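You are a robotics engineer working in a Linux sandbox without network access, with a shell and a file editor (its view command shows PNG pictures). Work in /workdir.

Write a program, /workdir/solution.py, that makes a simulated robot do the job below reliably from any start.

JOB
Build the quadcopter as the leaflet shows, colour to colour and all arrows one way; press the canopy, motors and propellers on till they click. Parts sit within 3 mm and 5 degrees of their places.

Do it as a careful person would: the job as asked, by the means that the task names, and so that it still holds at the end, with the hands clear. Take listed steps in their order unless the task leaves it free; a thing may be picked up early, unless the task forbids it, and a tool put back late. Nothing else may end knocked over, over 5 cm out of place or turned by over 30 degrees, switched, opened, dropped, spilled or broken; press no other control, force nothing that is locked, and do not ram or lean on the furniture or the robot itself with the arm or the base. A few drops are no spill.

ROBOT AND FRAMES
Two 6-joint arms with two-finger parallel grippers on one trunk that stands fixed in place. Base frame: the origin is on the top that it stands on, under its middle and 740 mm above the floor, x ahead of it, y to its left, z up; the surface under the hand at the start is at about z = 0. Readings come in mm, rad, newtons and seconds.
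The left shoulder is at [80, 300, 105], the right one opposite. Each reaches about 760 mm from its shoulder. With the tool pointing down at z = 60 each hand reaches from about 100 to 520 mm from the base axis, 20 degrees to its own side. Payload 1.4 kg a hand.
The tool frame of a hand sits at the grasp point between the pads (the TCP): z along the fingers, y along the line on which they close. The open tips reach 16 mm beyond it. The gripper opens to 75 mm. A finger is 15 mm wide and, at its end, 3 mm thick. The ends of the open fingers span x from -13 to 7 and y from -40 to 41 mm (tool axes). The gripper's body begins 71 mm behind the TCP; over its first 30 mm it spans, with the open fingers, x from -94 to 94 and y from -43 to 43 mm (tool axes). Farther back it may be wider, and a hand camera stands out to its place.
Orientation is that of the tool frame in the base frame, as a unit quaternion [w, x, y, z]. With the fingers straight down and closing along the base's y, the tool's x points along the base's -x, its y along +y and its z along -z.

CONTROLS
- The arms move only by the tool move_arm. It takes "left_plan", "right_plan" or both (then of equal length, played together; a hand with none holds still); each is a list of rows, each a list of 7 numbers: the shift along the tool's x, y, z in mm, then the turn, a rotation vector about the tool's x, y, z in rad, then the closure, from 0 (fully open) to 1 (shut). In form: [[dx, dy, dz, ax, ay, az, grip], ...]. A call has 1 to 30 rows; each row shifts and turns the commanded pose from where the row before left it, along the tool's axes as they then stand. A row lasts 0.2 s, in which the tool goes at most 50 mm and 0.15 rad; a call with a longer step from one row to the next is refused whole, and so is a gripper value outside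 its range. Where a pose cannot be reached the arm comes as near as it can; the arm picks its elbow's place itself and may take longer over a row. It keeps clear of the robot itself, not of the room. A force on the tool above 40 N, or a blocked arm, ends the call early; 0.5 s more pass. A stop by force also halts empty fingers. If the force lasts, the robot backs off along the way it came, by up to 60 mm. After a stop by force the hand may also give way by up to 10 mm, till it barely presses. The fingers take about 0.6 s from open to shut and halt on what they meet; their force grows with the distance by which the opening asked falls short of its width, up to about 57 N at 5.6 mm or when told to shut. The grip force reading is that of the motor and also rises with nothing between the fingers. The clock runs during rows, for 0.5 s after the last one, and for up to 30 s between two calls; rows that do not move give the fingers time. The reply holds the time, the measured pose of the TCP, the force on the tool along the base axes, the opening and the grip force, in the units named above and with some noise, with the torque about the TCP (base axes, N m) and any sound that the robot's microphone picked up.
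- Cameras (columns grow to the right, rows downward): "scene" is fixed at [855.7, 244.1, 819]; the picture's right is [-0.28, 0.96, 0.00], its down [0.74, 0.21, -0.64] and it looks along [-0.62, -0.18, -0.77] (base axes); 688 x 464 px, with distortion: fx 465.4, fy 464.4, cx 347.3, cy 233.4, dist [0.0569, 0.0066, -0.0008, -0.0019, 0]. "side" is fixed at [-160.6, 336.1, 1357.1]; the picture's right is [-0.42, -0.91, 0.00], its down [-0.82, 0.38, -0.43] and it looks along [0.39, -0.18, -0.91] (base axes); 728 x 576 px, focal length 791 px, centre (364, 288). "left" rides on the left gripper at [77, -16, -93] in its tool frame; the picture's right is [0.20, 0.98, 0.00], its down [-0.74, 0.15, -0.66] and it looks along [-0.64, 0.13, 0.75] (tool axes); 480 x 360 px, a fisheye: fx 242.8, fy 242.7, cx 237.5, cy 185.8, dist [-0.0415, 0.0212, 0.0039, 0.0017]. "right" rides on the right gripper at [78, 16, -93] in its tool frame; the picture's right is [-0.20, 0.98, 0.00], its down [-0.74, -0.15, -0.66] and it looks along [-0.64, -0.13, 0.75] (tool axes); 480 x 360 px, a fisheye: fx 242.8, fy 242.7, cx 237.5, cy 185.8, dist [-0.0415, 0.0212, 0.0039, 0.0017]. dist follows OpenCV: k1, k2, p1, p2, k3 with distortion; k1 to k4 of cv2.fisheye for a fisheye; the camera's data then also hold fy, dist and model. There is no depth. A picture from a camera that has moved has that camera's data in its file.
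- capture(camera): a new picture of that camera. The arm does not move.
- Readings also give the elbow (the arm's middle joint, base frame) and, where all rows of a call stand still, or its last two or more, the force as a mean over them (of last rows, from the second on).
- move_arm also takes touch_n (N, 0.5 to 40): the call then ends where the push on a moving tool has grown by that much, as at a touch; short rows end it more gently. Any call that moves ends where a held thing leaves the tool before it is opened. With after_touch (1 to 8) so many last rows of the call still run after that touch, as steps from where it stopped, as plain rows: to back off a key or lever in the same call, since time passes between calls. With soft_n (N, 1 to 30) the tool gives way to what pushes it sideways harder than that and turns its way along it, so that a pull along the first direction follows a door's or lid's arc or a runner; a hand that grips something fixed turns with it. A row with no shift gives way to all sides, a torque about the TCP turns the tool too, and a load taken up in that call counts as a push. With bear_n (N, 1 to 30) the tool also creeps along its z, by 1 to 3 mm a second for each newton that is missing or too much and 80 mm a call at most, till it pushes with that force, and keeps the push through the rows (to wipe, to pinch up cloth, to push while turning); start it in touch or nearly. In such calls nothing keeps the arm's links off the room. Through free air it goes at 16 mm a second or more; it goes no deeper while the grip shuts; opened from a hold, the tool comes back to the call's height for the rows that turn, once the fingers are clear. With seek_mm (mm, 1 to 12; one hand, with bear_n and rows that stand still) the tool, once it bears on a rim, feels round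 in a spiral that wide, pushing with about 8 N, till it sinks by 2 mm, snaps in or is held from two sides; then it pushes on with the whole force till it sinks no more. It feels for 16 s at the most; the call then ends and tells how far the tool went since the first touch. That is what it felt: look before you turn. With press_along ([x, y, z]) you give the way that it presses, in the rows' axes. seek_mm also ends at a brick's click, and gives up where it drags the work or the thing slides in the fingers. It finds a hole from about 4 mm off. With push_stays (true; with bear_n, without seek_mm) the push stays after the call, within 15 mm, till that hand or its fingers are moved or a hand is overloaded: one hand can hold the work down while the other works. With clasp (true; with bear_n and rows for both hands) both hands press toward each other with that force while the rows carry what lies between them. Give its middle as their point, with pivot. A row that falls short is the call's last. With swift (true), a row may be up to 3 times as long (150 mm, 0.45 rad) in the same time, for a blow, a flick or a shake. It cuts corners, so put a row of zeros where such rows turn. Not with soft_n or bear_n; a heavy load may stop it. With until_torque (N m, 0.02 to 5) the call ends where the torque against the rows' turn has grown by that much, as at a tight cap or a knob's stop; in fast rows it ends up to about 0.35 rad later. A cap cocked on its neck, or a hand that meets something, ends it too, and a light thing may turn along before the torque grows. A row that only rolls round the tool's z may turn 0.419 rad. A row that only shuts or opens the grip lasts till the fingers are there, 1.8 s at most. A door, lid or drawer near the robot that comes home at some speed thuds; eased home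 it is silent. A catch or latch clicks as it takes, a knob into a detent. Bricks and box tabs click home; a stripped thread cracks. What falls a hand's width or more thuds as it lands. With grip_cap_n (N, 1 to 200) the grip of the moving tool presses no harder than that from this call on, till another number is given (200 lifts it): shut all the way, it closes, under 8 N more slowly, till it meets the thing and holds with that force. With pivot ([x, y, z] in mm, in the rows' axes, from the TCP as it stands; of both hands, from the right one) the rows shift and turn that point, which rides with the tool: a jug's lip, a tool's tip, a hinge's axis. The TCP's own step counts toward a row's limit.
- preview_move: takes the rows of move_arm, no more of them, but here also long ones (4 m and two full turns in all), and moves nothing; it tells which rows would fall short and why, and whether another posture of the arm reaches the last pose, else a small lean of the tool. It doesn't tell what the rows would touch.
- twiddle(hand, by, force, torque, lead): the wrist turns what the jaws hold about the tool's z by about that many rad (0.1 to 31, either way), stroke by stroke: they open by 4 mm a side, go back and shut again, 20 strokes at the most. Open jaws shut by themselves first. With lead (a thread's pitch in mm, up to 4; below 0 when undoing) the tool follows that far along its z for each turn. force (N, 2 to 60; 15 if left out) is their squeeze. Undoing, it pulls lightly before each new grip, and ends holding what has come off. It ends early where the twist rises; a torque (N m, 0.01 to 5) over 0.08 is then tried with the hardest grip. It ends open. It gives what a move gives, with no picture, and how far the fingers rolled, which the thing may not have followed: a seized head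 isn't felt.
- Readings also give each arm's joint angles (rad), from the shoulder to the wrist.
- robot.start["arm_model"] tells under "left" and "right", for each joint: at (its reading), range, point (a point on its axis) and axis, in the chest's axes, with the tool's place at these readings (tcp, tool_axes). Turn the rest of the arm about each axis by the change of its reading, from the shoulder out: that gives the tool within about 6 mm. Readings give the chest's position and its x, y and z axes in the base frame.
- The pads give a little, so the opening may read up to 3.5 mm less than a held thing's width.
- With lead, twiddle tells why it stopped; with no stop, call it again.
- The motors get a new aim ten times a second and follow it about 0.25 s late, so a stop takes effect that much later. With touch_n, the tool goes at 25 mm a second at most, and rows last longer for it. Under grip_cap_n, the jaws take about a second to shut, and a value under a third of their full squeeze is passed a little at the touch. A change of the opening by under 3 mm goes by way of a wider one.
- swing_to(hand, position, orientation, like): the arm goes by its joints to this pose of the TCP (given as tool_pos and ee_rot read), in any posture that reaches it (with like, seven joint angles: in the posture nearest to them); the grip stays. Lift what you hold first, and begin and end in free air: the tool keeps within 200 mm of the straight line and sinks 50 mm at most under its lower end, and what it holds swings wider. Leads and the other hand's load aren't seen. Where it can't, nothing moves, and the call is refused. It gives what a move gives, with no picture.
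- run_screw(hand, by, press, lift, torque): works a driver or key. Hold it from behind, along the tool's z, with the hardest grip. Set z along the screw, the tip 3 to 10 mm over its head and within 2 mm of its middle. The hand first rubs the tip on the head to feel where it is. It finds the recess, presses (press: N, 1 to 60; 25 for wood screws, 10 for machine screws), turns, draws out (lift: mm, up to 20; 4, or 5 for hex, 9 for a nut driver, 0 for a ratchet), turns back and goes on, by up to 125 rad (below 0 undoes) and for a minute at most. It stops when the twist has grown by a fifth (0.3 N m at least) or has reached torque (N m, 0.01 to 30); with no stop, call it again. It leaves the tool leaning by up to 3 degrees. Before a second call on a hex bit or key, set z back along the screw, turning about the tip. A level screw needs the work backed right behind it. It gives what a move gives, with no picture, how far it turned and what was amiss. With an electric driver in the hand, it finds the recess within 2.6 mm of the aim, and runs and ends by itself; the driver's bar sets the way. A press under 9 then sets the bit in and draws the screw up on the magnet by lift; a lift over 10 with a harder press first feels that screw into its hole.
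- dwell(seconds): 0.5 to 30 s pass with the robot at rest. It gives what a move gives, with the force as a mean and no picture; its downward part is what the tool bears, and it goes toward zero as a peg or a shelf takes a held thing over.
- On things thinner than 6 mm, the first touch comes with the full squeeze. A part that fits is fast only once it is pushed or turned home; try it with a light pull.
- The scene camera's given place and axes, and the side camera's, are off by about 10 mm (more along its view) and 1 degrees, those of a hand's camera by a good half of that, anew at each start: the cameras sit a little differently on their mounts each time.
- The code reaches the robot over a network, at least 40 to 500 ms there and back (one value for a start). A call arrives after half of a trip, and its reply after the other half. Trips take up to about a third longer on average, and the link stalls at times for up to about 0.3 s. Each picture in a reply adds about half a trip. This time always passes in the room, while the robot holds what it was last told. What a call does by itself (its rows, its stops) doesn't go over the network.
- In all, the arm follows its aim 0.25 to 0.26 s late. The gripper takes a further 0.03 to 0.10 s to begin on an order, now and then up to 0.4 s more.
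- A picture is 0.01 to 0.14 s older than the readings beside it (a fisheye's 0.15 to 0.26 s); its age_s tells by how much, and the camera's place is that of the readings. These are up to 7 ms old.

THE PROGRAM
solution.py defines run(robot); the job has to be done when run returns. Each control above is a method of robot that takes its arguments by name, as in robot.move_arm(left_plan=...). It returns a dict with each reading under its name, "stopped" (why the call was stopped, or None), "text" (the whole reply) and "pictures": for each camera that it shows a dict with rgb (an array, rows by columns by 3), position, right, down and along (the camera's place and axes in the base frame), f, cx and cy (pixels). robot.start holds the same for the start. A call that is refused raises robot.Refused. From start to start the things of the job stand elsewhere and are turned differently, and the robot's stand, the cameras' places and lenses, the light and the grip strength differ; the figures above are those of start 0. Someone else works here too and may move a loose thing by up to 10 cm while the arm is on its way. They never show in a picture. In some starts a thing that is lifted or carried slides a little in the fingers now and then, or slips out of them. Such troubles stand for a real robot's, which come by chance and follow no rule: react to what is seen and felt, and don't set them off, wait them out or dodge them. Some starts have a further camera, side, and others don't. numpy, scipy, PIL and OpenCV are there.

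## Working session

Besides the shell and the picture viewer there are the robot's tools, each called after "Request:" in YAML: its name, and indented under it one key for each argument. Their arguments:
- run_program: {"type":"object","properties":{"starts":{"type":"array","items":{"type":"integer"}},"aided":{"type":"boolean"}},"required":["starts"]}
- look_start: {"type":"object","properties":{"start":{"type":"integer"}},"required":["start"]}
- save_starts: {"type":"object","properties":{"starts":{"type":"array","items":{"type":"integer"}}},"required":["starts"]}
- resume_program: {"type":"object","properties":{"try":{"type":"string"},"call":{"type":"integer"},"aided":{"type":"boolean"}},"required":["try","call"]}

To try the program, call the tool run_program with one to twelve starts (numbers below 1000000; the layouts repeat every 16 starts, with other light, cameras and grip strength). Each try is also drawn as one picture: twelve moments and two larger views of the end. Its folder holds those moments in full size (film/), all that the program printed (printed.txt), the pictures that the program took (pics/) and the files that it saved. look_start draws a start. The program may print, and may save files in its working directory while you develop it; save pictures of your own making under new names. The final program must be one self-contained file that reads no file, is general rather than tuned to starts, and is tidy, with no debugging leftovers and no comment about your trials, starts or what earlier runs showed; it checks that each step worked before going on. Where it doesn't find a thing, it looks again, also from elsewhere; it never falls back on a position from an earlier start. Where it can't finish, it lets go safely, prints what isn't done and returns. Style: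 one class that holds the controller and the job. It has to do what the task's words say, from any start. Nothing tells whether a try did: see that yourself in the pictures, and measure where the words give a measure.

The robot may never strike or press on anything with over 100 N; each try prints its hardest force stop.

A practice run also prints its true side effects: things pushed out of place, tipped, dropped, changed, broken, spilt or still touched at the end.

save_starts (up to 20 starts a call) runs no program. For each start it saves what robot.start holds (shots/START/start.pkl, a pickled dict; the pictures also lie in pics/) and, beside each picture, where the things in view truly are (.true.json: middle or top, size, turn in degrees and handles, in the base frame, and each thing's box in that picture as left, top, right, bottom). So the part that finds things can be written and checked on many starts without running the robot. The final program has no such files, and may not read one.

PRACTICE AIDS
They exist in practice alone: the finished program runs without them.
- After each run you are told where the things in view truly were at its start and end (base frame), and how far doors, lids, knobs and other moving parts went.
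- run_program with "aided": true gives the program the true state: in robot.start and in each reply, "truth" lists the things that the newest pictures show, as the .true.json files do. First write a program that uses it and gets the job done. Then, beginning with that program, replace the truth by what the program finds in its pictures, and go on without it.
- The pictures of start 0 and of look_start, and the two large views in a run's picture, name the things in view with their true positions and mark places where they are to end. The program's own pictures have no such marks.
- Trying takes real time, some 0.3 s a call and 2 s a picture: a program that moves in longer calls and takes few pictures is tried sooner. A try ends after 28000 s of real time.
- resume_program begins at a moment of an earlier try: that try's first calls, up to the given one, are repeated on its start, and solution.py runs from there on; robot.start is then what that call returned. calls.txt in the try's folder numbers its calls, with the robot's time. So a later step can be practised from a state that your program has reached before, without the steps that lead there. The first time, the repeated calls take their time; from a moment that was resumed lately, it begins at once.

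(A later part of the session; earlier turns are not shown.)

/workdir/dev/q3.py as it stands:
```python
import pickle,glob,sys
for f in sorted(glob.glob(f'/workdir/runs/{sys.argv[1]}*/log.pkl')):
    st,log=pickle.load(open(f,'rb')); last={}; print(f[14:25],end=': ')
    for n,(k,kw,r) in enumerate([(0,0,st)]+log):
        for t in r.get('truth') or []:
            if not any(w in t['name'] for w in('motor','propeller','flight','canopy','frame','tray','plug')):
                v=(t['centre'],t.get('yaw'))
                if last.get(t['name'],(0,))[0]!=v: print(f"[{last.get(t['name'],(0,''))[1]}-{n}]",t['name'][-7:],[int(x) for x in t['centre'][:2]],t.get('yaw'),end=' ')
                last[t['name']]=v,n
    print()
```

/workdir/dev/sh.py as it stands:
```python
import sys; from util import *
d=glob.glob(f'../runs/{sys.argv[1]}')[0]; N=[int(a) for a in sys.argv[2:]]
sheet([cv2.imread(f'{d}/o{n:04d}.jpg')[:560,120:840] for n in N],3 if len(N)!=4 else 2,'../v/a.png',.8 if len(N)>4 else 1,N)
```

```bash
cd /workdir && sed -n 175,220p src/f_move.py; ls; ls dev; cat dev/mk.sh dev/lg dev/dbg.py dev/e10.py
```

```text
                 (norm(points - shoulder - along * unit(elbow - shoulder), axis=2) - 42) / 4]  # its own upper arm
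        rooms += [distance_to(shape, apply(inv(where), points), 8) for shape, where in self.others(part)]
        return np.min(rooms, (0, 2))

    def cost(self, arm, tools, part, slack=.2):
        """How awkward each of these tool poses is; infinite where it is out of reach or touches something."""
        angles, short = joint_angles(arm, np.array([tools, raised(tools, 25)]), margin=.04)
        cost = np.where(short.max(0) < slack, 4 * short.max(0) + 3 * (np.pi - tilt_of(tools)) ** 2, np.inf)
        cost += .1 * angles[0, ..., 5] ** 2 + ramp(angles[1, ..., 2], .6, .2)
        cost += ramp(np.minimum(angles - arm.low, arm.high - angles).min((0, -1)), .15, .04)
        for failed in self.failed:
            cost += 2 * (norm(gap(tools, failed) * [1, 1, 1, 80, 80, 80], axis=-1) < 25)
        for outward in ([1, 0, -.3], [0, arm.side, 0]):  # toward the sloping leaflet, and the next workplace
            outmost = (apply(tools, hand_points(75, arm.side)) @ outward).max(-1)
            cost += np.maximum(outmost - np.maximum(tools[..., :3, 3] @ outward + 50, 420), 0) / 25
        usable = np.isfinite(cost)
        room = self.room(arm, angles[0][usable], tools[usable], part)
        cost[usable] += np.where(room > -1, 2 * ramp(room, 7, -1) ** 2, np.inf)
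        return cost

    def holds(self, arm, part):
        """The tool's poses on a standing part, and what each costs at the seat or for the detour that it needs."""
        cost = self.cost(arm, self.seat(part) @ standing_grasps(part, ANY_TURN if part.radius else part.grips), part)
        if len(part.alike) > 1:
            cost = np.tile(cost.min(0), len(part.grips))
        return standing_grasps(part, part.grips).reshape(-1, 4, 4), np.minimum(cost.ravel(), DETOUR)

    def is_clear(self, arm, tool, margin):
        """Whether the robot gets to a pose without meeting itself, and on by a margin toward its foot and its mast."""
        corners = np.array([arm.aim, *self.route(arm, tool), joint_angles(arm, tool)[0]])
        path = linkage(arm, np.linspace(corners[:-1], corners[1:], 4, axis=1).reshape(-1, 6))[0]
        nearer = [pose((*margin * unit(foot - tool[:2, 3]), -3)) @ path[-1] for foot in (arm.points[0, :2], 0)]
        path = np.array([*path, *nearer])
        rows = [[*row, arm.grip] for row in gap(inv(path[:-1]) @ path[1:], pose()).tolist()]
        return "would meet" not in self.robot.preview_move(**{arm.name + "_plan": rows})["text"]

    def choose(self, options, opening=75):
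        """The cheapest (cost, arm, tool pose, ...) that is clear, less its cost; empty fingers take the opening."""
        options = [(cost + extra, margin, *more) for cost, *more in options if cost < np.inf
                   for extra, margin in ((0, 10), (6, 3))]
        for _, margin, arm, tool, *more in sorted(options, key=lambda option: option[0])[:100]:
            self.take_turn(arm)
            if not arm.load and arm.grip != closure(opening):
                self.set_fingers(arm, opening)
            if self.is_clear(arm, tool, margin):
                return arm, tool, *more
dev
pics
runs
shots
solution.py
src
start0
v
a2.py
ba.py
battery.pkl
board.pkl
cal.pkl
canopy.pkl
cov.py
dbg.py
e1.py
e10.py
e2.py
e3.py
e4.py
e5.py
e6.py
e7.py
e7h.py
e8.py
e9.py
ed.py
ex.py
f1.py
f2.py
f3.py
f4.py
f5.py
f6.py
f7.py
f8.py
f9.py
fing.pkl
frame.pkl
g1.py
g2.py
j1.py
j2.py
j3.py
j4.py
kin.py
lg
m1.txt
m2.py
m2.txt
m3.py
main.py
mk.sh
mock.py
models.py
motor.pkl
p1.py
p2.py
p3.py
prop.pkl
q1.py
q2.py
q3.py
r1.py
sh.py
src_v1
t1.py
t2.py
t3.py
t4.py
t5.py
tri.py
util.py
views.pkl
vis.py
#!/bin/bash
# mk.sh [extra files]: builds dev/main.py (clean) and solution.py (clean + extras)
cd /workdir; cat src/[a-f]_*.py > dev/main.py; cd dev; cat main.py "$@" > ../solution.py; python -c "import ast;ast.parse(open('../solution.py').read())"
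#!/bin/bash
# lg run from to : compact log
awk -v a=$2 -v b=$3 '$1+0>=a {p=1} $1+0>b {p=0} p' /workdir/runs/*$1/dbg.txt | sed -E 's/ +/ /g; s/\[ /[/g; s/insert>//; s/>move//; s/ sd \[.*//; s/ \([0-9.]+s\)//; s/ frame \[.*//' | cut -c1-${4:-170}


# ======== practice-only logging ========
import sys, pickle, traceback, time
np.set_printoptions(precision=1, suppress=True, linewidth=250)
_D = np.array([1, 1, 1, 57.3, 57.3, 57.3]); _f = open('dbg.txt', 'w'); _S = Record(n=0, pics=0, log=[], fits=[], truth={}, view=None)
def L(*a): print(*a, file=_f, flush=True)
class _Robot:
    def __init__(s, r): s.r = r; s.start = r.start; s.Refused = r.Refused
    def __getattr__(s, k):
        def call(**kw):
            _S.n += 1; r = getattr(s.r, k)(**kw); _S.last = r; _S.log.append((k, kw, r))
            if k == 'capture': _S.truth = {t['name']: t for t in r.get('truth') or []}
            if k == 'preview_move' and ('would' in r['text'] and 'meet' in r['text']): L(_S.n, 'preview', r['text'][:200].replace('\n', ' '))
            return r
        return call
_fit = fit
def fit(view, shape, *a, **k):
    f = _fit(view, shape, *a, **k); _S.fits.append((shape, f)); return f
def _stack(): return '>'.join(f.name for f in traceback.extract_stack() if hasattr(QuadcopterBuilder, f.name) and f.name not in ('send', 'follow', 'build', 'look', 'mount', 'carry') and f.lineno < _L0)
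_L0 = sys._getframe().f_lineno
class _B(QuadcopterBuilder):
    def find_camera(s, arm, p):
        super().find_camera(arm, p); L('camera', arm.name, round(_S.fits[-1][1].score, 2), arm.camera[:3, 3])
    def send(s, arm, aims, *a, **k):
        try: return super().send(arm, aims, *a, **k)
        finally:
            r = _S.last; h = arm.name; x = ''
            if arm.load and s.frame.pose is not None:
                g = inv(s.seat(arm.load)) @ s.where(arm.load)
                if norm(g[:2, 3]) < 30: x = f'rel {g[:3, 3]} tilt {tilt_of(g) * 57.3:.1f} yaw {np.arctan2(g[1, 0], g[0, 0]) * 57.3:.1f}'
            extra = [l for l in r['text'].split('\n') if not l.startswith(('time_s', 'left_', 'right_', 'chest', 'left joints', 'right joints'))]
            if h + '_force' in r: L(_S.n, h[0], _stack(), s.tool(arm)[:3, 3], 'w', arm.opening, 'F', np.round(r[h + '_force']).astype(int), x, *extra)
    def take_view(s, arm):
        _S.view = super().take_view(arm); _S.log[-1][1].update(pull=arm.aim - arm.bias - arm.angles, cam=_S.view.camera); return _S.view
    def look(s, arm, *a, **k):
        _S.fits.clear(); t0 = time.process_time(); seen = super().look(arm, *a, **k); t0 = time.process_time() - t0; v = _S.view
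        im = cv2.resize(v.rgb[:300, :, ::-1].astype(np.uint8), None, fx=2, fy=2, interpolation=cv2.INTER_CUBIC); out = []
        for t in s.things:
            sc = [f for sh, f in _S.fits if sh is t.shape]
            if sc: f = max(sc, key=lambda f: f.score); out.append(f"{t.name[0] if any(t.place) else ''}{t.kind[:2]}{'' if t.name in v.seen else '?'}{int(f.score * 100)}{'L' * t.lost}")
            if t.pose is None or not sc: continue
            for p in outline(v, t.shape, s.where(t), s.others(t), step=4).pixels: cv2.circle(im, (int(p[0] * 16 + 4), int(p[1] * 16 + 4)), 5, (255, 255, 0) if t.name in v.seen else (255, 0, 255), -1, cv2.LINE_AA, 3)
        cv2.imwrite(f'o{_S.n:04d}.jpg', im); L(_S.n, arm.name[0], _stack(), 'LOOK', *out, f'({t0:.1f}s)')
        if arm.load: L('    local', arm.load.local[:3, 3], gap(arm.load.local, s.nominal)[3:] * 57.3, 'sd', np.sqrt(arm.load.doubt.diagonal()) * _D)
        p = s.parts[0] if s.parts else None; T = _S.truth
        if p and 'quadcopter frame' in T and p.handled:
            for n, t in T.items():
                if n.endswith(p.name):
                    F = T['quadcopter frame']; G = inv(yawed(np.radians(F['yaw']), (*F['centre'][:2], 0))); d = apply(G, np.array([t['centre']]))[0][:2] - p.place
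                    if norm(d) < 30: L('    TRUE', d, t['foot_top_z'], 'tilt', t.get('tilt'), 'yaw', t['yaw'] - F['yaw'], 'frame', F['centre'], F['yaw'])
        return seen
    def plan(s, part):
        t0 = time.process_time(); r = super().plan(part); arm, approach, hold, width = r; s.nominal = inv(hold)
        L('== PICK', part.name, arm.name, part.pose[:3, 3], 'tilt', round(tilt_of(part.pose) * 57.3, 1), 'lean', round(180 - tilt_of(hold) * 57.3), round(180 - tilt_of(approach) * 57.3), 'q', joint_angles(arm, part.pose @ approach)[0], f'({time.process_time() - t0:.1f}s)')
        return r
    def sits_right(s, part):
        r = super().sits_right(part); g = inv(s.seat(part)) @ part.pose
        if norm(g[:2, 3]) < 30: L('== SITS', part.name, r, g[:3, 3], f'tilt {tilt_of(g) * 57.3:.1f} yaw {np.arctan2(g[1, 0], g[0, 0]) * 57.3:.1f}')
        return r
    def join(s, part):
        if part.presses: s.sits_right(part)
        if s.heard not in ('', 'snap'): print('heard', part.name, s.heard)
        super().join(part)
    def enter(s, arm, part, turn, attempt):
        if attempt: print('attempt', attempt, part.name)
        return super().enter(arm, part, turn, attempt)
    def put_down(s, arm, part):
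        print('put down', part.name); cv2.imwrite(f'bare{_S.n:04d}.png', 255 * s.bare.astype(np.uint8)); return super().put_down(arm, part)
_print = print
def print(*a, **k):
    if 'file' not in k: _print('!!', *a, file=_f, flush=True); a = (_S.n, *[str(x)[:130] for x in a])
    _print(*a, **k)
def run(robot):
    try: _B(_Robot(robot)).build()
    finally: pickle.dump((robot.start, _S.log), open('log.pkl', 'wb'))


class _B3(_B):
    """practice: lets each part fall once, to try the recovery"""
    def pick(s, part):
        super().pick(part)
        arm = part.holder; s.done = getattr(s, 'done', set())
        if part.name not in s.done and tilt_of(part.local) > 2.4:
            s.done.add(part.name); rng = np.random.default_rng(_S.n)
            s.travel(arm, s.station(arm, rng.uniform(5, 20), rng.uniform(200, 260), 100, rng.uniform(0, 25), rng.uniform(-90, 90)))
            arm.load = None; s.set_fingers(arm, arm.opening + 6); s.set_fingers(arm, 0); arm.load = part
            raise RuntimeError('LET FALL')
_B = _B3
```

```bash
cd /workdir && ls runs | tail -20; for r in runs/*026*; do echo $r; cat $r/printed.txt | head -60; done; cd dev; python q3.py 026
```

```text
023_start22
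024_start17
024_start20
024_start21
024_start23
024_start24
024_start26
024_start28
024_start30
024_start35
024_start38
024_start43
024_start47
025_start38
026_start17
026_start35
026_start38
026_start43
026_start54
026_start59
runs/026_start17
123 canopy: the canopy is not where it was last seen
502 heard blue propeller snap, popsnap
504 The quadcopter is built.
runs/026_start35
337 attempt 1 green propeller
449 attempt 1 blue propeller
477 The quadcopter is built.
runs/026_start38
392 attempt 1 yellow propeller
399 attempt 2 yellow propeller
408 yellow propeller: stopped in row 7 (left hand): the held thing left the tool; the commanded pose is now the measured one
429 yellow propeller: the yellow propeller is not where it was last seen
454 yellow propeller: the frame is not where it was last seen
790 put down yellow propeller
863 heard yellow propeller popsnappoppopsnapsnapsnap
925 The quadcopter is built.
runs/026_start43
119 canopy: the canopy is not where it was last seen
311 put down red propeller
341 put down red propeller
524 The quadcopter is built.
runs/026_start54
379 yellow propeller: stopped in row 4 (left hand): the held thing left the tool; the commanded pose is now the measured one
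485 The quadcopter is built.
runs/026_start59
289 put down red propeller
320 put down red propeller
499 attempt 1 blue propeller
531 The quadcopter is built.
026_start17: [-8] leaflet [637, 48] -94.0 
026_start35: [-0] leaflet [538, 137] -85.0 
026_start38: [-0] leaflet [636, 235] -85.0 [-278] le lead [648, 630] None 
026_start43: [-8] leaflet [583, 18] -81.0 
026_start54: [-0] leaflet [636, 235] -85.0 [-272] le lead [648, 630] None 
026_start59: [-8] leaflet [583, 18] -81.0 
```

```bash
cd /workdir/dev; ./lg 026_start54 355 440 200
```

```text
355 l find>look_from LOOK fr74 ypr81
356 l pick>plan>choose>set_fingers [219.4 299.5 141.1] w 26.3 F [2 0 1] 
357 preview left hand would fall short: row 19, 20, 21 (row 19: the arm would meet the robot's body; short by 23.0 mm and 0.0 rad; no clear posture reaches the last pose from here)
358 preview left hand would fall short: row 18, 19, 20, 21 (row 18: the arm would meet the robot's body; short by 7.0 mm and 0.0 rad; no clear posture reaches the last pose from here)
359 preview left hand would fall short: row 20, 21 (row 20: the arm would meet the robot's body; short by 10.0 mm and 0.0 rad; no clear posture reaches the last pose from here)
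360 preview left hand would fall short: row 20, 21 (row 20: the arm would meet the robot's body; short by 7.0 mm and 0.0 rad; no clear posture reaches the last pose from here; it does with the tool tu
361 preview left hand would fall short: row 20, 21 (row 20: the arm would meet the robot's body; short by 8.0 mm and 0.0 rad; no clear posture reaches the last pose from here; it does with the tool tu
== PICK yellow propeller left [82.2 424.8 1.2] tilt 0.3 lean 0 0 q [-1.6 -0.3 2.5 0.9 1.6 0.5]
363 l pick>travel [70.7 440.1 95.1] w 26.3 F [1 3 2] 
365 l pick>confirm LOOK ypr98
366 l pick>settle [71.4 440.2 42.2] w 26.3 F [0 0 2] 
367 l pick>confirm LOOK ypr96
368 l pick>close_on>settle [71.5 440.4 22.1] w 26.3 F [1 1 2] 
369 l pick>close_on>set_fingers [71.6 440.3 21.6] w 11.1 F [0 1 3] 
370 l pick>rise [72.5 440.5 99.7] w 11.1 F [0 0 -3] 
371 l pick LOOK ypr96
 local [18.3 -0.5 20.7] [-0.4 0.5 -1.2]
374 l travel [451.2 79.7 101.5] w 10.6 F [-7 4 -2] rel [-0.8 -0.2 42.8] tilt 0.7 yaw -89.9
376 l confirm LOOK fr83 ypr65 bpr98
 local [18.4 -0.6 20.6] [-0.1 0.8 -1.2]
 TRUE [-2.3 -1.3] [80.0, 98.0] tilt 6 yaw -90.0
377 l enter>settle [449.7 81.5 69.9] w 10.5 F [3 1 2] rel [0.5 -2.3 11.1] tilt 0.4 yaw -89.6
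378 l enter>settle [450.8 80. 72.4] w 10.4 F [-6 4 -2] rel [-0.7 -0.8 13.6] tilt 0.3 yaw -89.8
379 l enter>set_fingers [450.6 78.9 73.5] w 0.0 F [0 0 0] rel [-0.6 0.2 14.6] tilt 0.1 yaw -89.9 stopped in row 4 (left hand): the held thing left the tool; the commanded pose is now the measured one
!! yellow propeller: stopped in row 4 (left hand): the held thing left the tool; the commanded pose is now the measured one
380 l recover>set_fingers [450.8 79.2 73.4] w 12.0 F [-1 1 0] 
381 l recover>rise [450.5 78.5 93.9] w 12.0 F [-8 4 -3] 
383 l recover LOOK fr80 ypr58 bpr100
384 l find>look_from>choose>set_fingers [450.9 79.2 95.4] w 75.0 F [-6 3 -3] 
386 l find>look_from>travel [361.2 189.2 169.9] w 75.0 F [-4 1 -2] 
388 l find>look_from LOOK fr79 ypr86 bpr73
389 l pick>plan>choose>set_fingers [361.7 188.1 170.5] w 26.2 F [-2 2 0] 
== PICK yellow propeller left [492.3 53.3 0.2] tilt 1.7 lean 20 20 q [0.5 0.8 1.1 0.9 1.6 -0.1]
391 l pick>travel [486.9 55.1 95.6] w 26.2 F [-10 8 -4] 
393 l pick>confirm LOOK fr80 ypr65 bpr82
394 l pick>settle [486.4 55.1 41.1] w 26.2 F [5 -3 1] 
395 l pick>confirm LOOK fr65 ypr59 bpr75
396 l pick>close_on>settle [487.3 55.8 19.1] w 26.2 F [4 -3 2] 
397 l pick>close_on>settle [486.8 56.6 22.3] w 26.2 F [-4 3 -3] 
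398 l pick>close_on>set_fingers [487. 56.2 22.6] w 11.9 F [1 0 0] 
399 l pick>rise [487.7 56.3 103.4] w 11.9 F [-7 4 -3] 
400 l pick LOOK fr75 ypr88 bpr79
 local [1.5 0. 23.5] [0.1 -0.3 -0.4]
402 l travel [445.8 67.8 99.7] w 11.9 F [6 -3 2] rel [-2.1 -3.3 39. ] tilt 0.2 yaw -29.9
404 l confirm LOOK fr79 ypr91 bpr81
 local [1.4 -0. 23.5] [0.1 -0.5 -0.4]
 TRUE [-1.2 -2.2] [77.0, 93.0] tilt 1 yaw -30.0
405 l enter>settle [442.7 65.7 72.3] w 11.9 F [2 1 2] rel [0.9 -0.7 11.6] tilt 0.2 yaw -30.1
406 l enter>set_fingers [442.5 65.4 72.1] w 12.5 F [1 0 2] rel [1. -0.4 11.4] tilt 0.1 yaw -30.0
407 l enter>confirm LOOK fr71 ypr61 bpr76
 local [1.3 -0. 23.5] [0. -0.5 -0.4]
 TRUE [-0.3 -0.2] [49.0, 66.0] tilt 1 yaw -30.0
408 l enter>line_up [444.8 63.7 72.6] w 12.5 F [1 0 -1] rel [-1.7 1.2 12.1] tilt 0.7 yaw -29.9
409 l enter>line_up [442.5 64.2 72.4] w 12.5 F [0 1 0] rel [0.8 0.8 11.8] tilt 0.2 yaw -29.8
410 l enter>line_up [444. 65.4 72.7] w 12.5 F [-3 1 0] rel [-0.7 -0.6 12.2] tilt 0.5 yaw -29.6
411 l enter>line_up [443.8 64. 72.3] w 12.5 F [-2 3 -2] rel [-0.5 0.8 11.8] tilt 0.5 yaw -29.9
412 l enter [443.3 65. 67.8] w 12.5 F [-1 1 1] rel [0.2 -0.2 7.2] tilt 0.3 yaw -29.8
413 l enter>lower [443. 65. 66.] w 12.5 F [2 -1 2] rel [0.5 -0.1 5.4] tilt 0.3 yaw -29.9
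414 l enter>lower [443.1 65.1 65.5] w 12.5 F [2 -2 2] rel [0.4 -0.3 4.8] tilt 0.3 yaw -29.9
415 l press [443. 64.8 65.3] w 12.5 F [-2 0 0] rel [0.5 0.1 4.7] tilt 0.3 yaw -29.9
416 l let_go>set_fingers [443. 64.6 65.5] w 24.4 F [-3 2 -1] 
417 l let_go>draw_off [436.9 70.1 86.4] w 24.4 F [-2 2 -3] 
418 l let_go>draw_off>rise [436.9 69.6 96.6] w 24.4 F [-8 5 -5] 
419 l LOOK fr74 ypr78 bpr85
 TRUE [-0.3 -0.2] [40.0, 56.0] tilt 0 yaw -30.0
== SITS yellow propeller True [1.7 -0.5 3.9] tilt 1.0 yaw -29.6
420 l secure>press_home>choose>set_fingers [436.4 69.1 96.9] w 0.0 F [-3 2 0] 
422 l secure>press_home>travel [448.6 62.3 96.2] w 0.0 F [-8 4 -3] 
424 l secure>press_home>confirm LOOK fr54 ypr80 bpr83
 TRUE [-0.3 -0.2] [40.0, 56.0] tilt 0 yaw -30.0
425 l secure>press_home>settle [448. 63.5 78.3] w 0.0 F [12 -8 5] 
426 l secure>press_home>confirm LOOK fr55 ypr84 bpr74
 TRUE [-0.3 -0.2] [40.0, 56.0] tilt 0 yaw -30.0
427 l secure>press_home>settle [447.7 62.6 75.7] w 0.0 F [3 -2 1] 
428 l secure>press_home>settle [448. 63. 74.4] w 0.0 F [3 -3 3] 
429 l secure>press_home>lower [447.6 62.6 72.9] w 0.0 F [8 -4 4] heard: snap
430 l secure>press_home>press [446.5 61.9 72.6] w 0.0 F [-8 6 -3] 
431 l secure>press_home>draw_off [445.4 64.7 97.4] w 0.0 F [-10 5 -4] 
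432 l secure>press_home>draw_off>rise [445.8 63.9 97.7] w 0.0 F [1 0 1] 
== SITS yellow propeller True [0.6 -0.9 2.5] tilt 0.3 yaw -29.7
433 l pick>plan>choose>take_turn>park>travel [248.6 332.2 130.8] w 0.0 F [3 0 1] 
435 r pick>plan>choose>set_fingers [243.7 -332.7 129.9] w 26.3 F [0 0 0] 
== PICK blue propeller right [444.7 4.8 1. ] tilt 8.5 lean 20 20 q [0.6 0.9 0.9 1.1 1.6 0.5]
437 r pick>travel [455. 9.5 95.7] w 26.3 F [-6 -5 -2] 
439 r pick>confirm LOOK fr82 bpr96
440 r pick>settle [441.3 2.9 39.1] w 26.3 F [7 4 2] 
```

```bash
cd /workdir/dev; ./lg 026_start38 360 470 200 | grep -v "preview left"
```

```text
361 l find>look_from LOOK fr70 ypr93
362 l pick>plan>choose>set_fingers [218.9 300.7 139.8] w 26.5 F [3 -1 2] 
== PICK yellow propeller left [84.7 424.2 0.5] tilt 0.2 lean 0 0 q [-1.6 -0.3 2.5 0.9 1.6 0.5]
369 l pick>travel [76.8 441.3 94.9] w 26.5 F [2 2 1] 
371 l pick>confirm LOOK ypr93
372 l pick>settle [73.5 440.7 42.2] w 26.5 F [1 0 2] 
373 l pick>confirm LOOK ypr98
374 l pick>close_on>settle [73.7 439.8 20.3] w 26.5 F [0 0 2] 
375 l pick>close_on>settle [73.8 440.5 22.1] w 26.5 F [1 -2 -1] 
376 l pick>close_on>set_fingers [74.1 440.3 22.3] w 10.9 F [0 1 0] 
377 l pick>rise [73.4 440.7 101.1] w 10.9 F [0 0 -4] 
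378 l pick LOOK ypr95
 local [19. -0.5 21.6] [-0.7 0.9 -1.6]
381 l travel [453.7 81.1 103.2] w 10.5 F [-7 4 -2] rel [0.3 -0.3 43.5] tilt 0.5 yaw -89.9
383 l confirm LOOK fr83 ypr75 bpr99
 local [19.1 -0.7 21.5] [-0.4 1. -1.6]
 TRUE [-1.3 -0.2] [79.0, 97.0] tilt 5 yaw -90.0
384 l enter>settle [454.2 82. 71.7] w 10.5 F [-3 1 0] rel [0.2 -1.6 11.9] tilt 0.1 yaw -90.0
385 l enter>set_fingers [454.5 82.1 71.7] w 11.3 F [0 1 1] rel [-0.1 -1.8 11.9] tilt 0.1 yaw -89.9
386 l enter>confirm LOOK fr73 ypr62 bpr99
 local [19.2 -0.8 21.5] [-0.1 1. -1.6]
 TRUE [-1.3 -1.2] [48.0, 66.0] tilt 6 yaw -90.0
387 l enter>line_up [454.9 81.8 71.7] w 11.3 F [-4 2 -2] rel [-0.6 -1.2 11.9] tilt 0.3 yaw -89.8
388 l enter>line_up [454.7 81.5 72. ] w 11.3 F [2 0 0] rel [-0.4 -0.8 12.3] tilt 0.6 yaw -89.8
389 l enter>line_up [454.9 80.3 71. ] w 11.3 F [1 0 -1] rel [-0.8 0.6 11.4] tilt 1.0 yaw -89.9
390 l enter [454.5 80.3 67.5] w 11.3 F [1 0 2] rel [-0.2 0.5 7.9] tilt 0.9 yaw -89.9
391 l enter>lower [454. 79.9 67.1] w 11.3 F [2 0 4] rel [0.3 0.9 7.4] tilt 0.9 yaw -90.0
392 l move [454.9 79.6 75.9] w 11.3 F [3 -2 0] rel [-0.7 1.1 16.3] tilt 0.8 yaw -90.0
!! attempt 1 yellow propeller
393 l enter>settle [455.9 80.4 73.4] w 11.3 F [6 -2 2] rel [-1.7 0.1 13.6] tilt 0.4 yaw -90.0
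394 l enter>set_fingers [455.9 80.4 73.4] w 11.3 F [6 -1 2] rel [-1.7 0.1 13.6] tilt 0.4 yaw -90.0
395 l enter>confirm LOOK fr71 ypr63 bpr99
 local [19.4 -0.8 21.5] [-0. 1.3 -1.8]
 TRUE [-1.4 0.8] [49.0, 68.0] tilt 7 yaw -90.0
396 l enter>line_up [454.3 81.2 71.7] w 11.3 F [-4 1 -2] rel [-0.2 -0.1 12. ] tilt 0.6 yaw -89.9
397 l enter [453. 80.1 66.1] w 10.9 F [-4 2 1] rel [1.3 0.9 6.2] tilt 0.8 yaw -90.1
398 l enter>lower [453.7 81.9 65.8] w 10.9 F [3 -1 2] rel [0.6 -0.9 6. ] tilt 0.9 yaw -89.8
399 l move [454.5 82.3 72.5] w 10.9 F [-3 0 -2] rel [-0.2 -1.3 12.6] tilt 0.7 yaw -90.0
!! attempt 2 yellow propeller
400 l enter>settle [454.9 82.3 70.7] w 10.9 F [4 -1 0] rel [-0.8 -1.5 10.7] tilt 0.3 yaw -89.8
401 l enter>settle [455. 82.6 71.2] w 10.9 F [0 0 -2] rel [-0.9 -1.7 11.2] tilt 0.2 yaw -89.7
402 l enter>set_fingers [455. 82.4 71.4] w 10.9 F [1 -1 -1] rel [-0.9 -1.6 11.4] tilt 0.2 yaw -89.8
403 l enter>confirm LOOK fr70 ypr51 bpr98
 local [19.6 -0.7 21. ] [0.4 3. -0.9]
 TRUE [-0.3 -1.2] [47.0, 68.0] tilt 10 yaw -91.0
404 l enter>settle [454.6 79.5 77.2] w 10.9 F [-5 3 -1] rel [-0.7 1.3 17.4] tilt 0.8 yaw -90.2
405 l enter>settle [454.1 78.9 75.3] w 10.9 F [-4 3 -1] rel [-0.3 1.9 15.4] tilt 0.3 yaw -89.7
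406 l enter>line_up [455.3 79.5 76.4] w 10.9 F [-2 1 -1] rel [-1.4 1.2 16.5] tilt 0.6 yaw -90.1
407 l enter [454.6 79.3 68. ] w 10.9 F [-2 2 1] rel [-0.3 1.3 7.9] tilt 0.6 yaw -90.1
408 l enter>lower [454.5 80.2 65.2] w 0.0 F [-1 -1 -1] rel [-0.1 0.4 5.2] tilt 0.7 yaw -90.0 stopped in row 7 (left hand): the held thing left the tool; the commanded pose is now the measured one
!! yellow propeller: stopped in row 7 (left hand): the held thing left the tool; the commanded pose is now the measured one
409 l recover>set_fingers [454.6 80.2 65.2] w 12.1 F [1 -1 0] 
410 l recover>rise [454.7 78.5 96.7] w 12.1 F [-7 4 -4] 
412 l recover LOOK fr81 ypr69 bpr100
413 l find>look_from>choose>set_fingers [455.7 80.1 96.3] w 74.9 F [-1 0 0] 
415 l find>look_from>travel [362.9 190.1 167.8] w 74.9 F [-5 4 -4] 
417 l find>look_from LOOK fr76 ypr?14 bpr65
419 l find>look_from>travel [360.1 191.1 170.6] w 74.9 F [-3 1 -4] 
421 l find>look_from LOOK fr83 ypr80
422 l pick>plan>choose>set_fingers [362.1 190.5 169.5] w 26.1 F [-2 2 -2] 
== PICK yellow propeller left [460.2 102.8 -0.5] tilt 15.2 lean 10 10 q [0.5 0.6 1.5 0.9 1.5 -1.5]
425 l pick>travel [458.6 106.7 102.8] w 26.1 F [-6 3 -3] 
427 l pick>confirm LOOK fr73 ypr70 bpr75
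428 l pick>settle [458.1 106.5 44.8] w 26.1 F [0 0 3] 
429 l pick>confirm LOOK fr71 ypr?45L bpr78
!! yellow propeller: the yellow propeller is not where it was last seen
430 l recover>rise [459.2 106. 96.8] w 26.1 F [-3 3 -3] 
432 l recover LOOK fr75 ypr66 bpr75
433 l pick>plan>choose>set_fingers [459.1 106.5 97.2] w 21.4 F [-1 0 0] 
== PICK yellow propeller left [461. 102.9 -1. ] tilt 15.4 lean 10 10 q [0.3 0.6 1.5 0.9 1.5 1.4]
436 l pick>travel [458.6 106.8 100.2] w 21.4 F [-7 3 -2] 
438 l pick>confirm LOOK fr81 ypr73 bpr83
439 l pick>settle [459.2 107.5 43.1] w 21.4 F [0 0 1] 
440 l pick>confirm LOOK fr80 ypr75
441 l pick>close_on>settle [460.1 107.3 20.8] w 21.4 F [5 -3 3] heard: pop
442 l pick>close_on>settle [459.7 106.1 20.7] w 21.4 F [4 -2 0] 
443 l pick>close_on>set_fingers [459.5 106.1 20.7] w 12.1 F [4 -2 0] 
444 l pick>rise [460.8 106.7 101.6] w 12.1 F [-3 0 -3] 
445 l pick LOOK fr83 ypr95 bpr83
 local [1.4 0. 21.9] [0.3 0. 0.3]
448 l travel [451.6 63.6 100.7] w 12.1 F [-7 4 -3] rel [1.1 1.1 41. ] tilt 0.3 yaw 104.9
450 l confirm LOOK fr54 ypr97 bpr85
 local [1.4 -0. 21.8] [0.4 0.1 0.3]
 TRUE [0.6 1.9] [84.0, 101.0] tilt 179 yaw -75.0
451 l enter>settle [451.6 64.5 70.1] w 12.1 F [7 -4 1] rel [1.3 0.1 10.4] tilt 0.3 yaw 105.0
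452 l enter>settle [452.3 63.7 72.5] w 12.1 F [-3 1 -2] rel [0.5 0.9 12.9] tilt 0.1 yaw 105.0
453 l enter>set_fingers [452.4 63.9 72.8] w 12.5 F [4 -2 1] rel [0.3 0.7 13.1] tilt 0.1 yaw 105.0
454 l enter>confirm LOOK fr?45 ypr61 bpr78
 local [1.5 -0. 21.7] [0.4 0.2 0.2]
 TRUE [0.6 1.9] [55.0, 73.0] tilt 179 yaw -75.0
!! yellow propeller: the frame is not where it was last seen
455 l recover>rise [452.1 63.9 98.7] w 12.5 F [-7 4 -3] rel [0.7 0.6 39.1] tilt 0.0 yaw 105.0
457 l recover LOOK fr56 ypr94 bpr74
 local [1.5 -0. 21.7] [0.5 0.3 0.2]
 TRUE [0.6 1.9] [83.0, 100.0] tilt 179 yaw -75.0
460 l travel [451. 63.8 99.7] w 12.5 F [-7 5 -2] rel [0.1 -1.5 40.2] tilt 0.5 yaw -179.9
462 l confirm LOOK fr79 ypr86 bpr90
 local [1.6 -0.1 21.6] [0.5 0.3 0.2]
 TRUE [-0.3 -0.2] [83.0, 100.0] tilt 179 yaw 0.0
463 l enter>settle [451.2 63.4 69.8] w 12.5 F [7 -4 2] rel [0.1 -1.1 10.3] tilt 0.1 yaw -179.9
464 l enter>settle [451.9 63.5 72.7] w 12.5 F [-3 1 -2] rel [-0.7 -1.2 13.2] tilt 0.1 yaw -179.8
465 l enter>set_fingers [451.9 63.5 72.8] w 12.5 F [-3 2 -3] rel [-0.7 -1.2 13.3] tilt 0.1 yaw -179.8
466 l enter>confirm LOOK fr75 ypr54 bpr79
 local [1.6 -0.1 21.6] [0.6 0.3 0.2]
 TRUE [-1.3 -1.2] [55.0, 72.0] tilt 179 yaw 0.0
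467 l enter>line_up [451.6 61.3 76.1] w 12.5 F [0 0 0] rel [-0.4 1.3 16.6] tilt 0.6 yaw 179.9
468 l enter>line_up [452.3 62.6 76.6] w 12.5 F [-5 3 -3] rel [-1.2 -0.3 17.1] tilt 0.3 yaw -179.9
469 l enter>line_up [452.8 62.2 79. ] w 12.5 F [1 -1 1] rel [-1.6 0.2 19.5] tilt 0.7 yaw -179.8
470 l enter [451.6 62.4 63.3] w 12.5 F [0 1 1] rel [0.1 -0.2 3.7] tilt 1.5 yaw 180.0
```

```bash
cd /workdir/dev; ./lg 026_start38 470 925 150 | grep -v "preview left" | grep -E "==|!!|TRUE|heard|let_go>set|put_down" | head -120
```

```text
473 l let_go>set_fingers [451.9 61.9 63. ] w 24.6 F [-4 3 -2] 
 TRUE [-1.3 -0.2] [46.0, 63.0] tilt 180 yaw 0.0
== SITS yellow propeller True [0.2 0.3 4.4] tilt 0.7 yaw 179.9
 TRUE [-1.3 -0.2] [46.0, 63.0] tilt 180 yaw 0.0
 TRUE [-1.4 0.8] [40.0, 69.0] tilt 169 yaw 1.0
565 l secure>press_home>set_fingers [462.2 186.2 48.4] w 15.2 F [0 0 2] heard: snap
589 l secure>press_home>press [330.1 70.5 45.6] w 15.2 F [-1 1 0] heard: pop
662 l secure>press_home>set_fingers [450.2 65.8 47. ] w 28.5 F [0 0 1] heard: pop
725 l secure>press_home>set_fingers [330.9 69.5 48.1] w 15.2 F [1 0 4] heard: snap
== PICK yellow propeller right [492.3 16.2 6.1] tilt 89.8 lean 73 73 q [0.6 0.8 1.2 0.8 1.5 1. ]
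!! put down yellow propeller
793 r put_down>travel [371.3 -102.8 117.1] w 0.0 F [-4 -3 -1] 
795 r put_down>settle [372.5 -101.7 29.6] w 0.0 F [0 1 3] 
796 r put_down>lower [373.3 -101.5 23.3] w 0.0 F [-1 -1 3] 
797 r put_down>lower [374.7 -101. 22.8] w 0.0 F [-1 -1 4] 
798 r put_down>press [374.9 -100.5 23.6] w 0.0 F [0 0 1] 
799 r put_down>let_go>set_fingers [374.7 -100.2 23.6] w 12.1 F [0 0 1] 
800 r put_down>let_go>draw_off [355.6 -105.4 36.9] w 12.1 F [4 2 -2] 
801 r put_down>let_go>draw_off>rise [354.7 -105.1 117.3] w 12.1 F [0 0 -3] 
802 r put_down LOOK fr63 ypr96 bpr84
== PICK yellow propeller left [381.3 -74.9 2. ] tilt 0.9 lean 20 20 q [0.8 0.8 1.1 0.9 1.4 -0.7]
 TRUE [0.7 1.9] [79.0, 96.0] tilt 0 yaw -211.0
 TRUE [-0.2 -0.1] [50.0, 68.0] tilt 1 yaw -210.0
828 l let_go>set_fingers [448.5 65.8 64.2] w 24.6 F [-3 2 -2] 
 TRUE [-0.2 -0.1] [39.0, 56.0] tilt 0 yaw -210.0
== SITS yellow propeller True [1.8 -1. 3.1] tilt 0.7 yaw -29.7
 TRUE [-0.2 -0.1] [39.0, 56.0] tilt 0 yaw -210.0
 TRUE [-0.2 -0.1] [39.0, 56.0] tilt 0 yaw -210.0
840 l secure>press_home>lower [451.9 62.4 72.4] w 0.0 F [7 -4 5] heard: snap
 TRUE [-0.2 -0.1] [38.0, 55.0] tilt 0 yaw -210.0
 TRUE [-0.2 -0.1] [38.0, 55.0] tilt 0 yaw -210.0
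859 l secure>press_home>set_fingers [450.8 66.9 47.2] w 15.2 F [5 -2 2] heard: snap
== SITS yellow propeller True [0.5 -0.1 1.3] tilt 0.5 yaw -29.9
!! heard yellow propeller popsnappoppopsnapsnapsnap
== PICK blue propeller right [443.1 -2.1 1.1] tilt 8.5 lean 20 20 q [0.6 0.8 1.1 1. 1.6 0.6]
 TRUE [-1.2 1.2] [74.0, 92.0] tilt 1 yaw -120.0
 TRUE [-0.2 2.2] [47.0, 65.0] tilt 1 yaw -120.0
904 r let_go>set_fingers [329.9 62.6 66.9] w 24.2 F [0 0 0] 
 TRUE [-0.1 -0.9] [40.0, 56.0] tilt 0 yaw -121.0
== SITS blue propeller True [0.3 1. 2.4] tilt 0.4 yaw -120.9
 TRUE [-0.1 -0.9] [40.0, 56.0] tilt 0 yaw -121.0
 TRUE [0.9 0.1] [40.0, 56.0] tilt 0 yaw -121.0
918 r secure>press_home>settle [333.1 66.2 73.8] w 0.0 F [3 3 2] heard: snap
== SITS blue propeller True [0.2 0.8 2.3] tilt 0.4 yaw -120.8
!! The quadcopter is built.
```

```bash
cd /workdir; grep -l "The quadcopter\|Not mounted" runs/*/printed.txt | wc -l; grep -H "left the tool" runs/*/printed.txt | cut -c1-120; cd dev; python sh.py 026_start38 440 445 450 454; ls ../v
```

```text
28
runs/024_start23/printed.txt:397 yellow propeller: stopped in row 1 (left hand): the held thing left the tool; the comma
runs/026_start38/printed.txt:408 yellow propeller: stopped in row 7 (left hand): the held thing left the tool; the comma
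runs/026_start54/printed.txt:379 yellow propeller: stopped in row 4 (left hand): the held thing left the tool; the comma
a.png
b.png
battery.png
board.png
canopy.png
motor.png
prop.png
r_005_start1.png
r_005_start3.png
r_005_start5.png
r_005_start7.png
scene0.png
scene1.png
scene2.png
scene3.png
side0.png
side1.png
side2.png
side3.png
```

View /workdir/v/a.png

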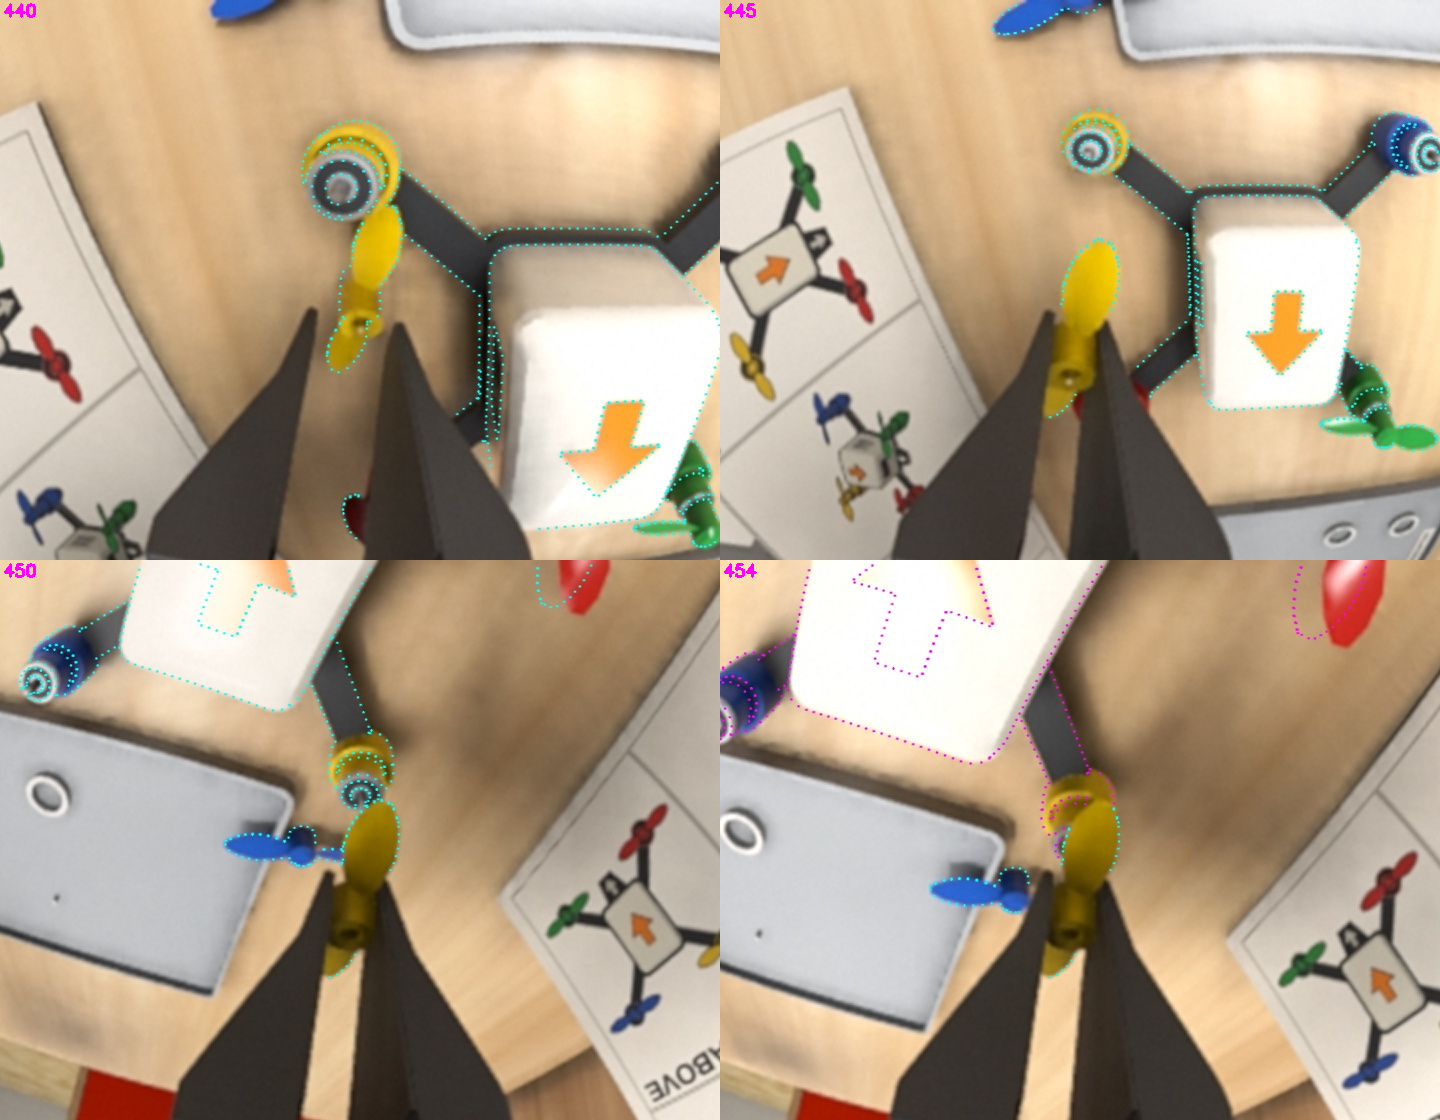

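```bash
cd /workdir/dev; cat r1.py; echo ------; cat ed.py; echo -----; cat mock.py | head -80
```

```text
import sys,pickle,time,glob
import main as M
from main import *
from util import sheet,truth
np.set_printoptions(precision=1,suppress=True,linewidth=220)
fit0=M.fit; FL=[]
def fit1(view,shape,*a,**k):
    f=fit0(view,shape,*a,**k); FL.append((shape,f,sys._getframe(1).f_code.co_name)); return f
M.fit=fit1
def overlay(B,v):
    im=np.ascontiguousarray(v.rgb[:,:,::-1]).astype(np.uint8)
    for t in B.things:
        if t.pose is None: continue
        for p in outline(v,t.shape,B.where(t),step=4).pixels: im[int(p[1]+.5),int(p[0]+.5)]=(255,255,0) if t.name in v.seen else (255,0,255)
    return im
stats={}
for run in sys.argv[1:]:
    st,log=pickle.load(open(f'../runs/{run}/log.pkl','rb')); TR=truth(int(run.split('start')[1])%16)
    for l in log:
        if l[0]=='pic': TR.update({t['name']:t for t in l[5]})
    cur=[None]; B=QuadcopterBuilder(Record(start=st,capture=lambda camera:{'pictures':{camera:cur[0]}})); A={a.name:a for a in B.arms}; ims=[]; t0=time.time(); first={}
    from kin import Kin
    for l in log:
        a=A[l[1]]
        if l[0]=='move': B.read(l[3]); a.aim=Kin(st['arm_model'][a.name],np.array([0,0,105.])).ik(l[2],a.angles)[0]
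        else:
            cur[0]=l[3]; FL.clear(); v=B.look(a); ims.append(overlay(B,v))
            for n in v.seen: first.setdefault(n,[]).append(len(ims)-1)
            for t in B.things:
                tr=[x for n,x in TR.items() if n.endswith(t.name)][0]; best={}
                for sh,f,who in FL:
                    if sh is t.shape and f.shown>.6:
                        dy=(np.degrees(np.arctan2(f.pose[1,0],f.pose[0,0]))-tr['yaw']); per={'motor':1,'propeller':180,'battery':180}.get(t.kind,360)
                        ok=norm(f.pose[:2,3]-tr['centre'][:2])<35 and abs((dy+per/2)%per-per/2)<20; best[ok]=max(best.get(ok,(0,)),(round(f.score,2),run[-2:],len(ims)-1,int(f.size),*f.pose[:2,3].astype(int).tolist()))
                for ok,b in best.items(): stats.setdefault((t.kind,bool(ok)),[]).append(b)
    out=[]
    for t in B.things:
        tr=[x for n,x in TR.items() if n.endswith(t.name)][0]
        if t.pose is None: out.append(f"{t.name} MISSING {tr['centre']}"); continue
        c=apply(t.pose,np.array([[0,0,t.shape.corners[:,2].max()/2]]))[0]; out.append(f"{t.name[0]}{t.kind[:2]} {c-tr['centre']}x{len(first[t.name])}{'L'*t.lost}")
    print(run,f'{time.time()-t0:.0f}s',' '.join(out)); sheet(ims,5,f'../v/r_{run}.png',labels=range(99))
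for k in sorted(stats): print(k,len(stats[k]),np.percentile([s[0] for s in stats[k]],[5,25,50,95])*100,'' if k[1] else [tuple(map(str,s)) for s in sorted(stats[k])[-3:]])
------
import glob
def rep(a,b,n=1):
    fs=[f for f in glob.glob('/workdir/src/*.py') if a in open(f).read()]; assert len(fs)==1,(fs,a)
    s=open(fs[0]).read(); assert n==0 or s.count(a)==n,(s.count(a),a); open(fs[0],'w').write(s.replace(a,b))
def fn(name,new):
    """replace a function or method by name"""
    import re
    for f in glob.glob('/workdir/src/*.py'):
        s=open(f).read(); m=re.search(r'^( *)def '+name+r'\(',s,re.M)
        if m:
            ind=len(m.group(1)); e=re.compile(r'\n\n+(?= {0,%d}\S)|\n*\Z'%ind).search(s,m.end())
            open(f,'w').write(s[:m.start()]+new.strip('\n')+s[e.start():] if new else s[:m.start()]+s[e.end():]); return
    assert 0,name
-----
# kinematic dry run: perfect perception, checks plans and paths
import sys,time
import main as M
from main import *
from util import load,truth
np.set_printoptions(precision=1,suppress=True,linewidth=220)
LEAF={3:(538,137,-85),5:(609,8,-99),7:(597,-37,-96),6:(636,235,-85),10:(627,-136,-85),13:(574,-150,-87)}
class Mock(QuadcopterBuilder):
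    def __init__(s,n):
        s.n=n; s.calls=0; s.min={}; s.notes=[]; M.print=lambda *a:s.notes.append('['+str(a[0])+']')
        super().__init__(Record(start=load(n),Refused=OSError,preview_move=lambda **k:{'text':''})); s.TR=truth(n); s.bare[:]=True
        for k,x in s.TR.items():
            if 'tray' in k: s.bare&=(np.abs(apply(inv(yawed(np.radians(x['yaw']),x['centre'])),TABLE)[...,:2])>np.array(x['size'][:2])/2+5).any(-1)
        for t in s.things:
            x=[x for k,x in s.TR.items() if k.endswith(t.name)]
            if not x: s.parts=[p for p in s.parts if p is not t]; s.notes.append('-'+t.name); continue
            x=x[0]; t.pose=yawed(np.radians(x['yaw']),(*x['centre'][:2],x['centre'][2]-t.shape.corners[:,2].max()/2)); t.lost=False; t.eyes=[[0,0,0],[99,0,0]]
            if x.get('tilt',0)>60: t.pose=yawed(np.radians(x['yaw']),x['centre'])@pose(turn=(np.pi/2,0,0))@pose((0,0,-8))
    def find_camera(s,arm,p): pass
    def renew_command(s,arm): s.calls+=1
    def recover(s):
        s.failed.append(s.working.goal)
        if len(s.failed)>1: raise KeyError
    def look(s,arm,*a,**k):
        s.calls+=1
        for t in s.things: t.lost=False
        if getattr(s,'flat',None): s.flat[0].pose=s.flat[1]; s.flat=None
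        return {t.name for t in s.things}
    def send(s,arm,aims,rest=1,**k):
        s.calls+=1; A=np.vstack([arm.aim,*aims]); T=linkage(arm,A)[0]; g=gap(T[1:],T[:-1])
        assert norm(g[:,:3],axis=1).max()<50 and norm(g[:,3:],axis=1).max()<.15,g
        who=sys._getframe(2).f_code.co_name
        if who in('travel',) or sys._getframe(3).f_code.co_name in ('settle','rise'):
            P=apply(true_tool(arm,A)[0],hand_points(int(75*(1-arm.grip)),arm.side)).reshape(-1,3); d={'mast':(np.hypot(P[:,0],P[:,1])-np.where(P[:,2]<80,50,25)).min()}
            if s.n in LEAF:
                x,y,a=LEAF[s.n]; Q=apply(inv(yawed(np.radians(a+90),(x,y,0))),P); d['leaf']=np.max([(-96+.3*Q[:,2]-Q[:,0])*.96,np.abs(Q[:,1])-210,Q[:,2]-265],0).min()
            for k,v in d.items(): s.min[k]=min(s.min.get(k,(1e9,)),(int(v),getattr(s,'cur','')+who[0]))
        arm.aim=A[-1]; arm.trail=TRAIL.copy(); arm.bias*=0
        for a in A: arm.angles=np.clip(arm.angles,a-TRAIL,a+TRAIL)
        arm.opening=max(75*(1-arm.grip),getattr(s,'w',0))
    def press(s,arm,f): s.heard='snap'*(len(f)>1); s.calls+=2
    def plan(s,part):
        arm,g,h,w=super().plan(part); s.w=w-1; s.cur=part.name[0]+part.kind[:2]; sh=joint_angles(arm,part.pose@g)[1]
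        s.notes.append(f'{s.cur}:{arm.name[0]}{180.1-tilt_of(g)*57.3:.0f}'+'c'*int(abs(g-h).max()>.01)+(f'~{sh:.0f}' if sh>.5 else '')); return arm,g,h,w
    def let_go(s,arm):
        p=arm.load; super().let_go(arm); s.w=0
        if p.pose[2,3]<12: s.notes.append(f'DOWN{p.pose[:2,3].astype(int)}t{tilt_of(p.pose)*57.3:.0f}')
        if tilt_of(p.pose)>1: s.flat=p,p.pose
if __name__=='__main__':
  for n in [int(a) for a in sys.argv[1:]] or range(16):
    t0=time.time(); B=Mock(n)
    try: B.build()
    except KeyError: B.notes.append(f'FAIL {B.where(B.parts[0])[:3,3]}')
    print(n,f'{time.time()-t0:.0f}s',B.calls,*[x for x in B.notes if not x.endswith(('l0','r0'))],B.min)
```

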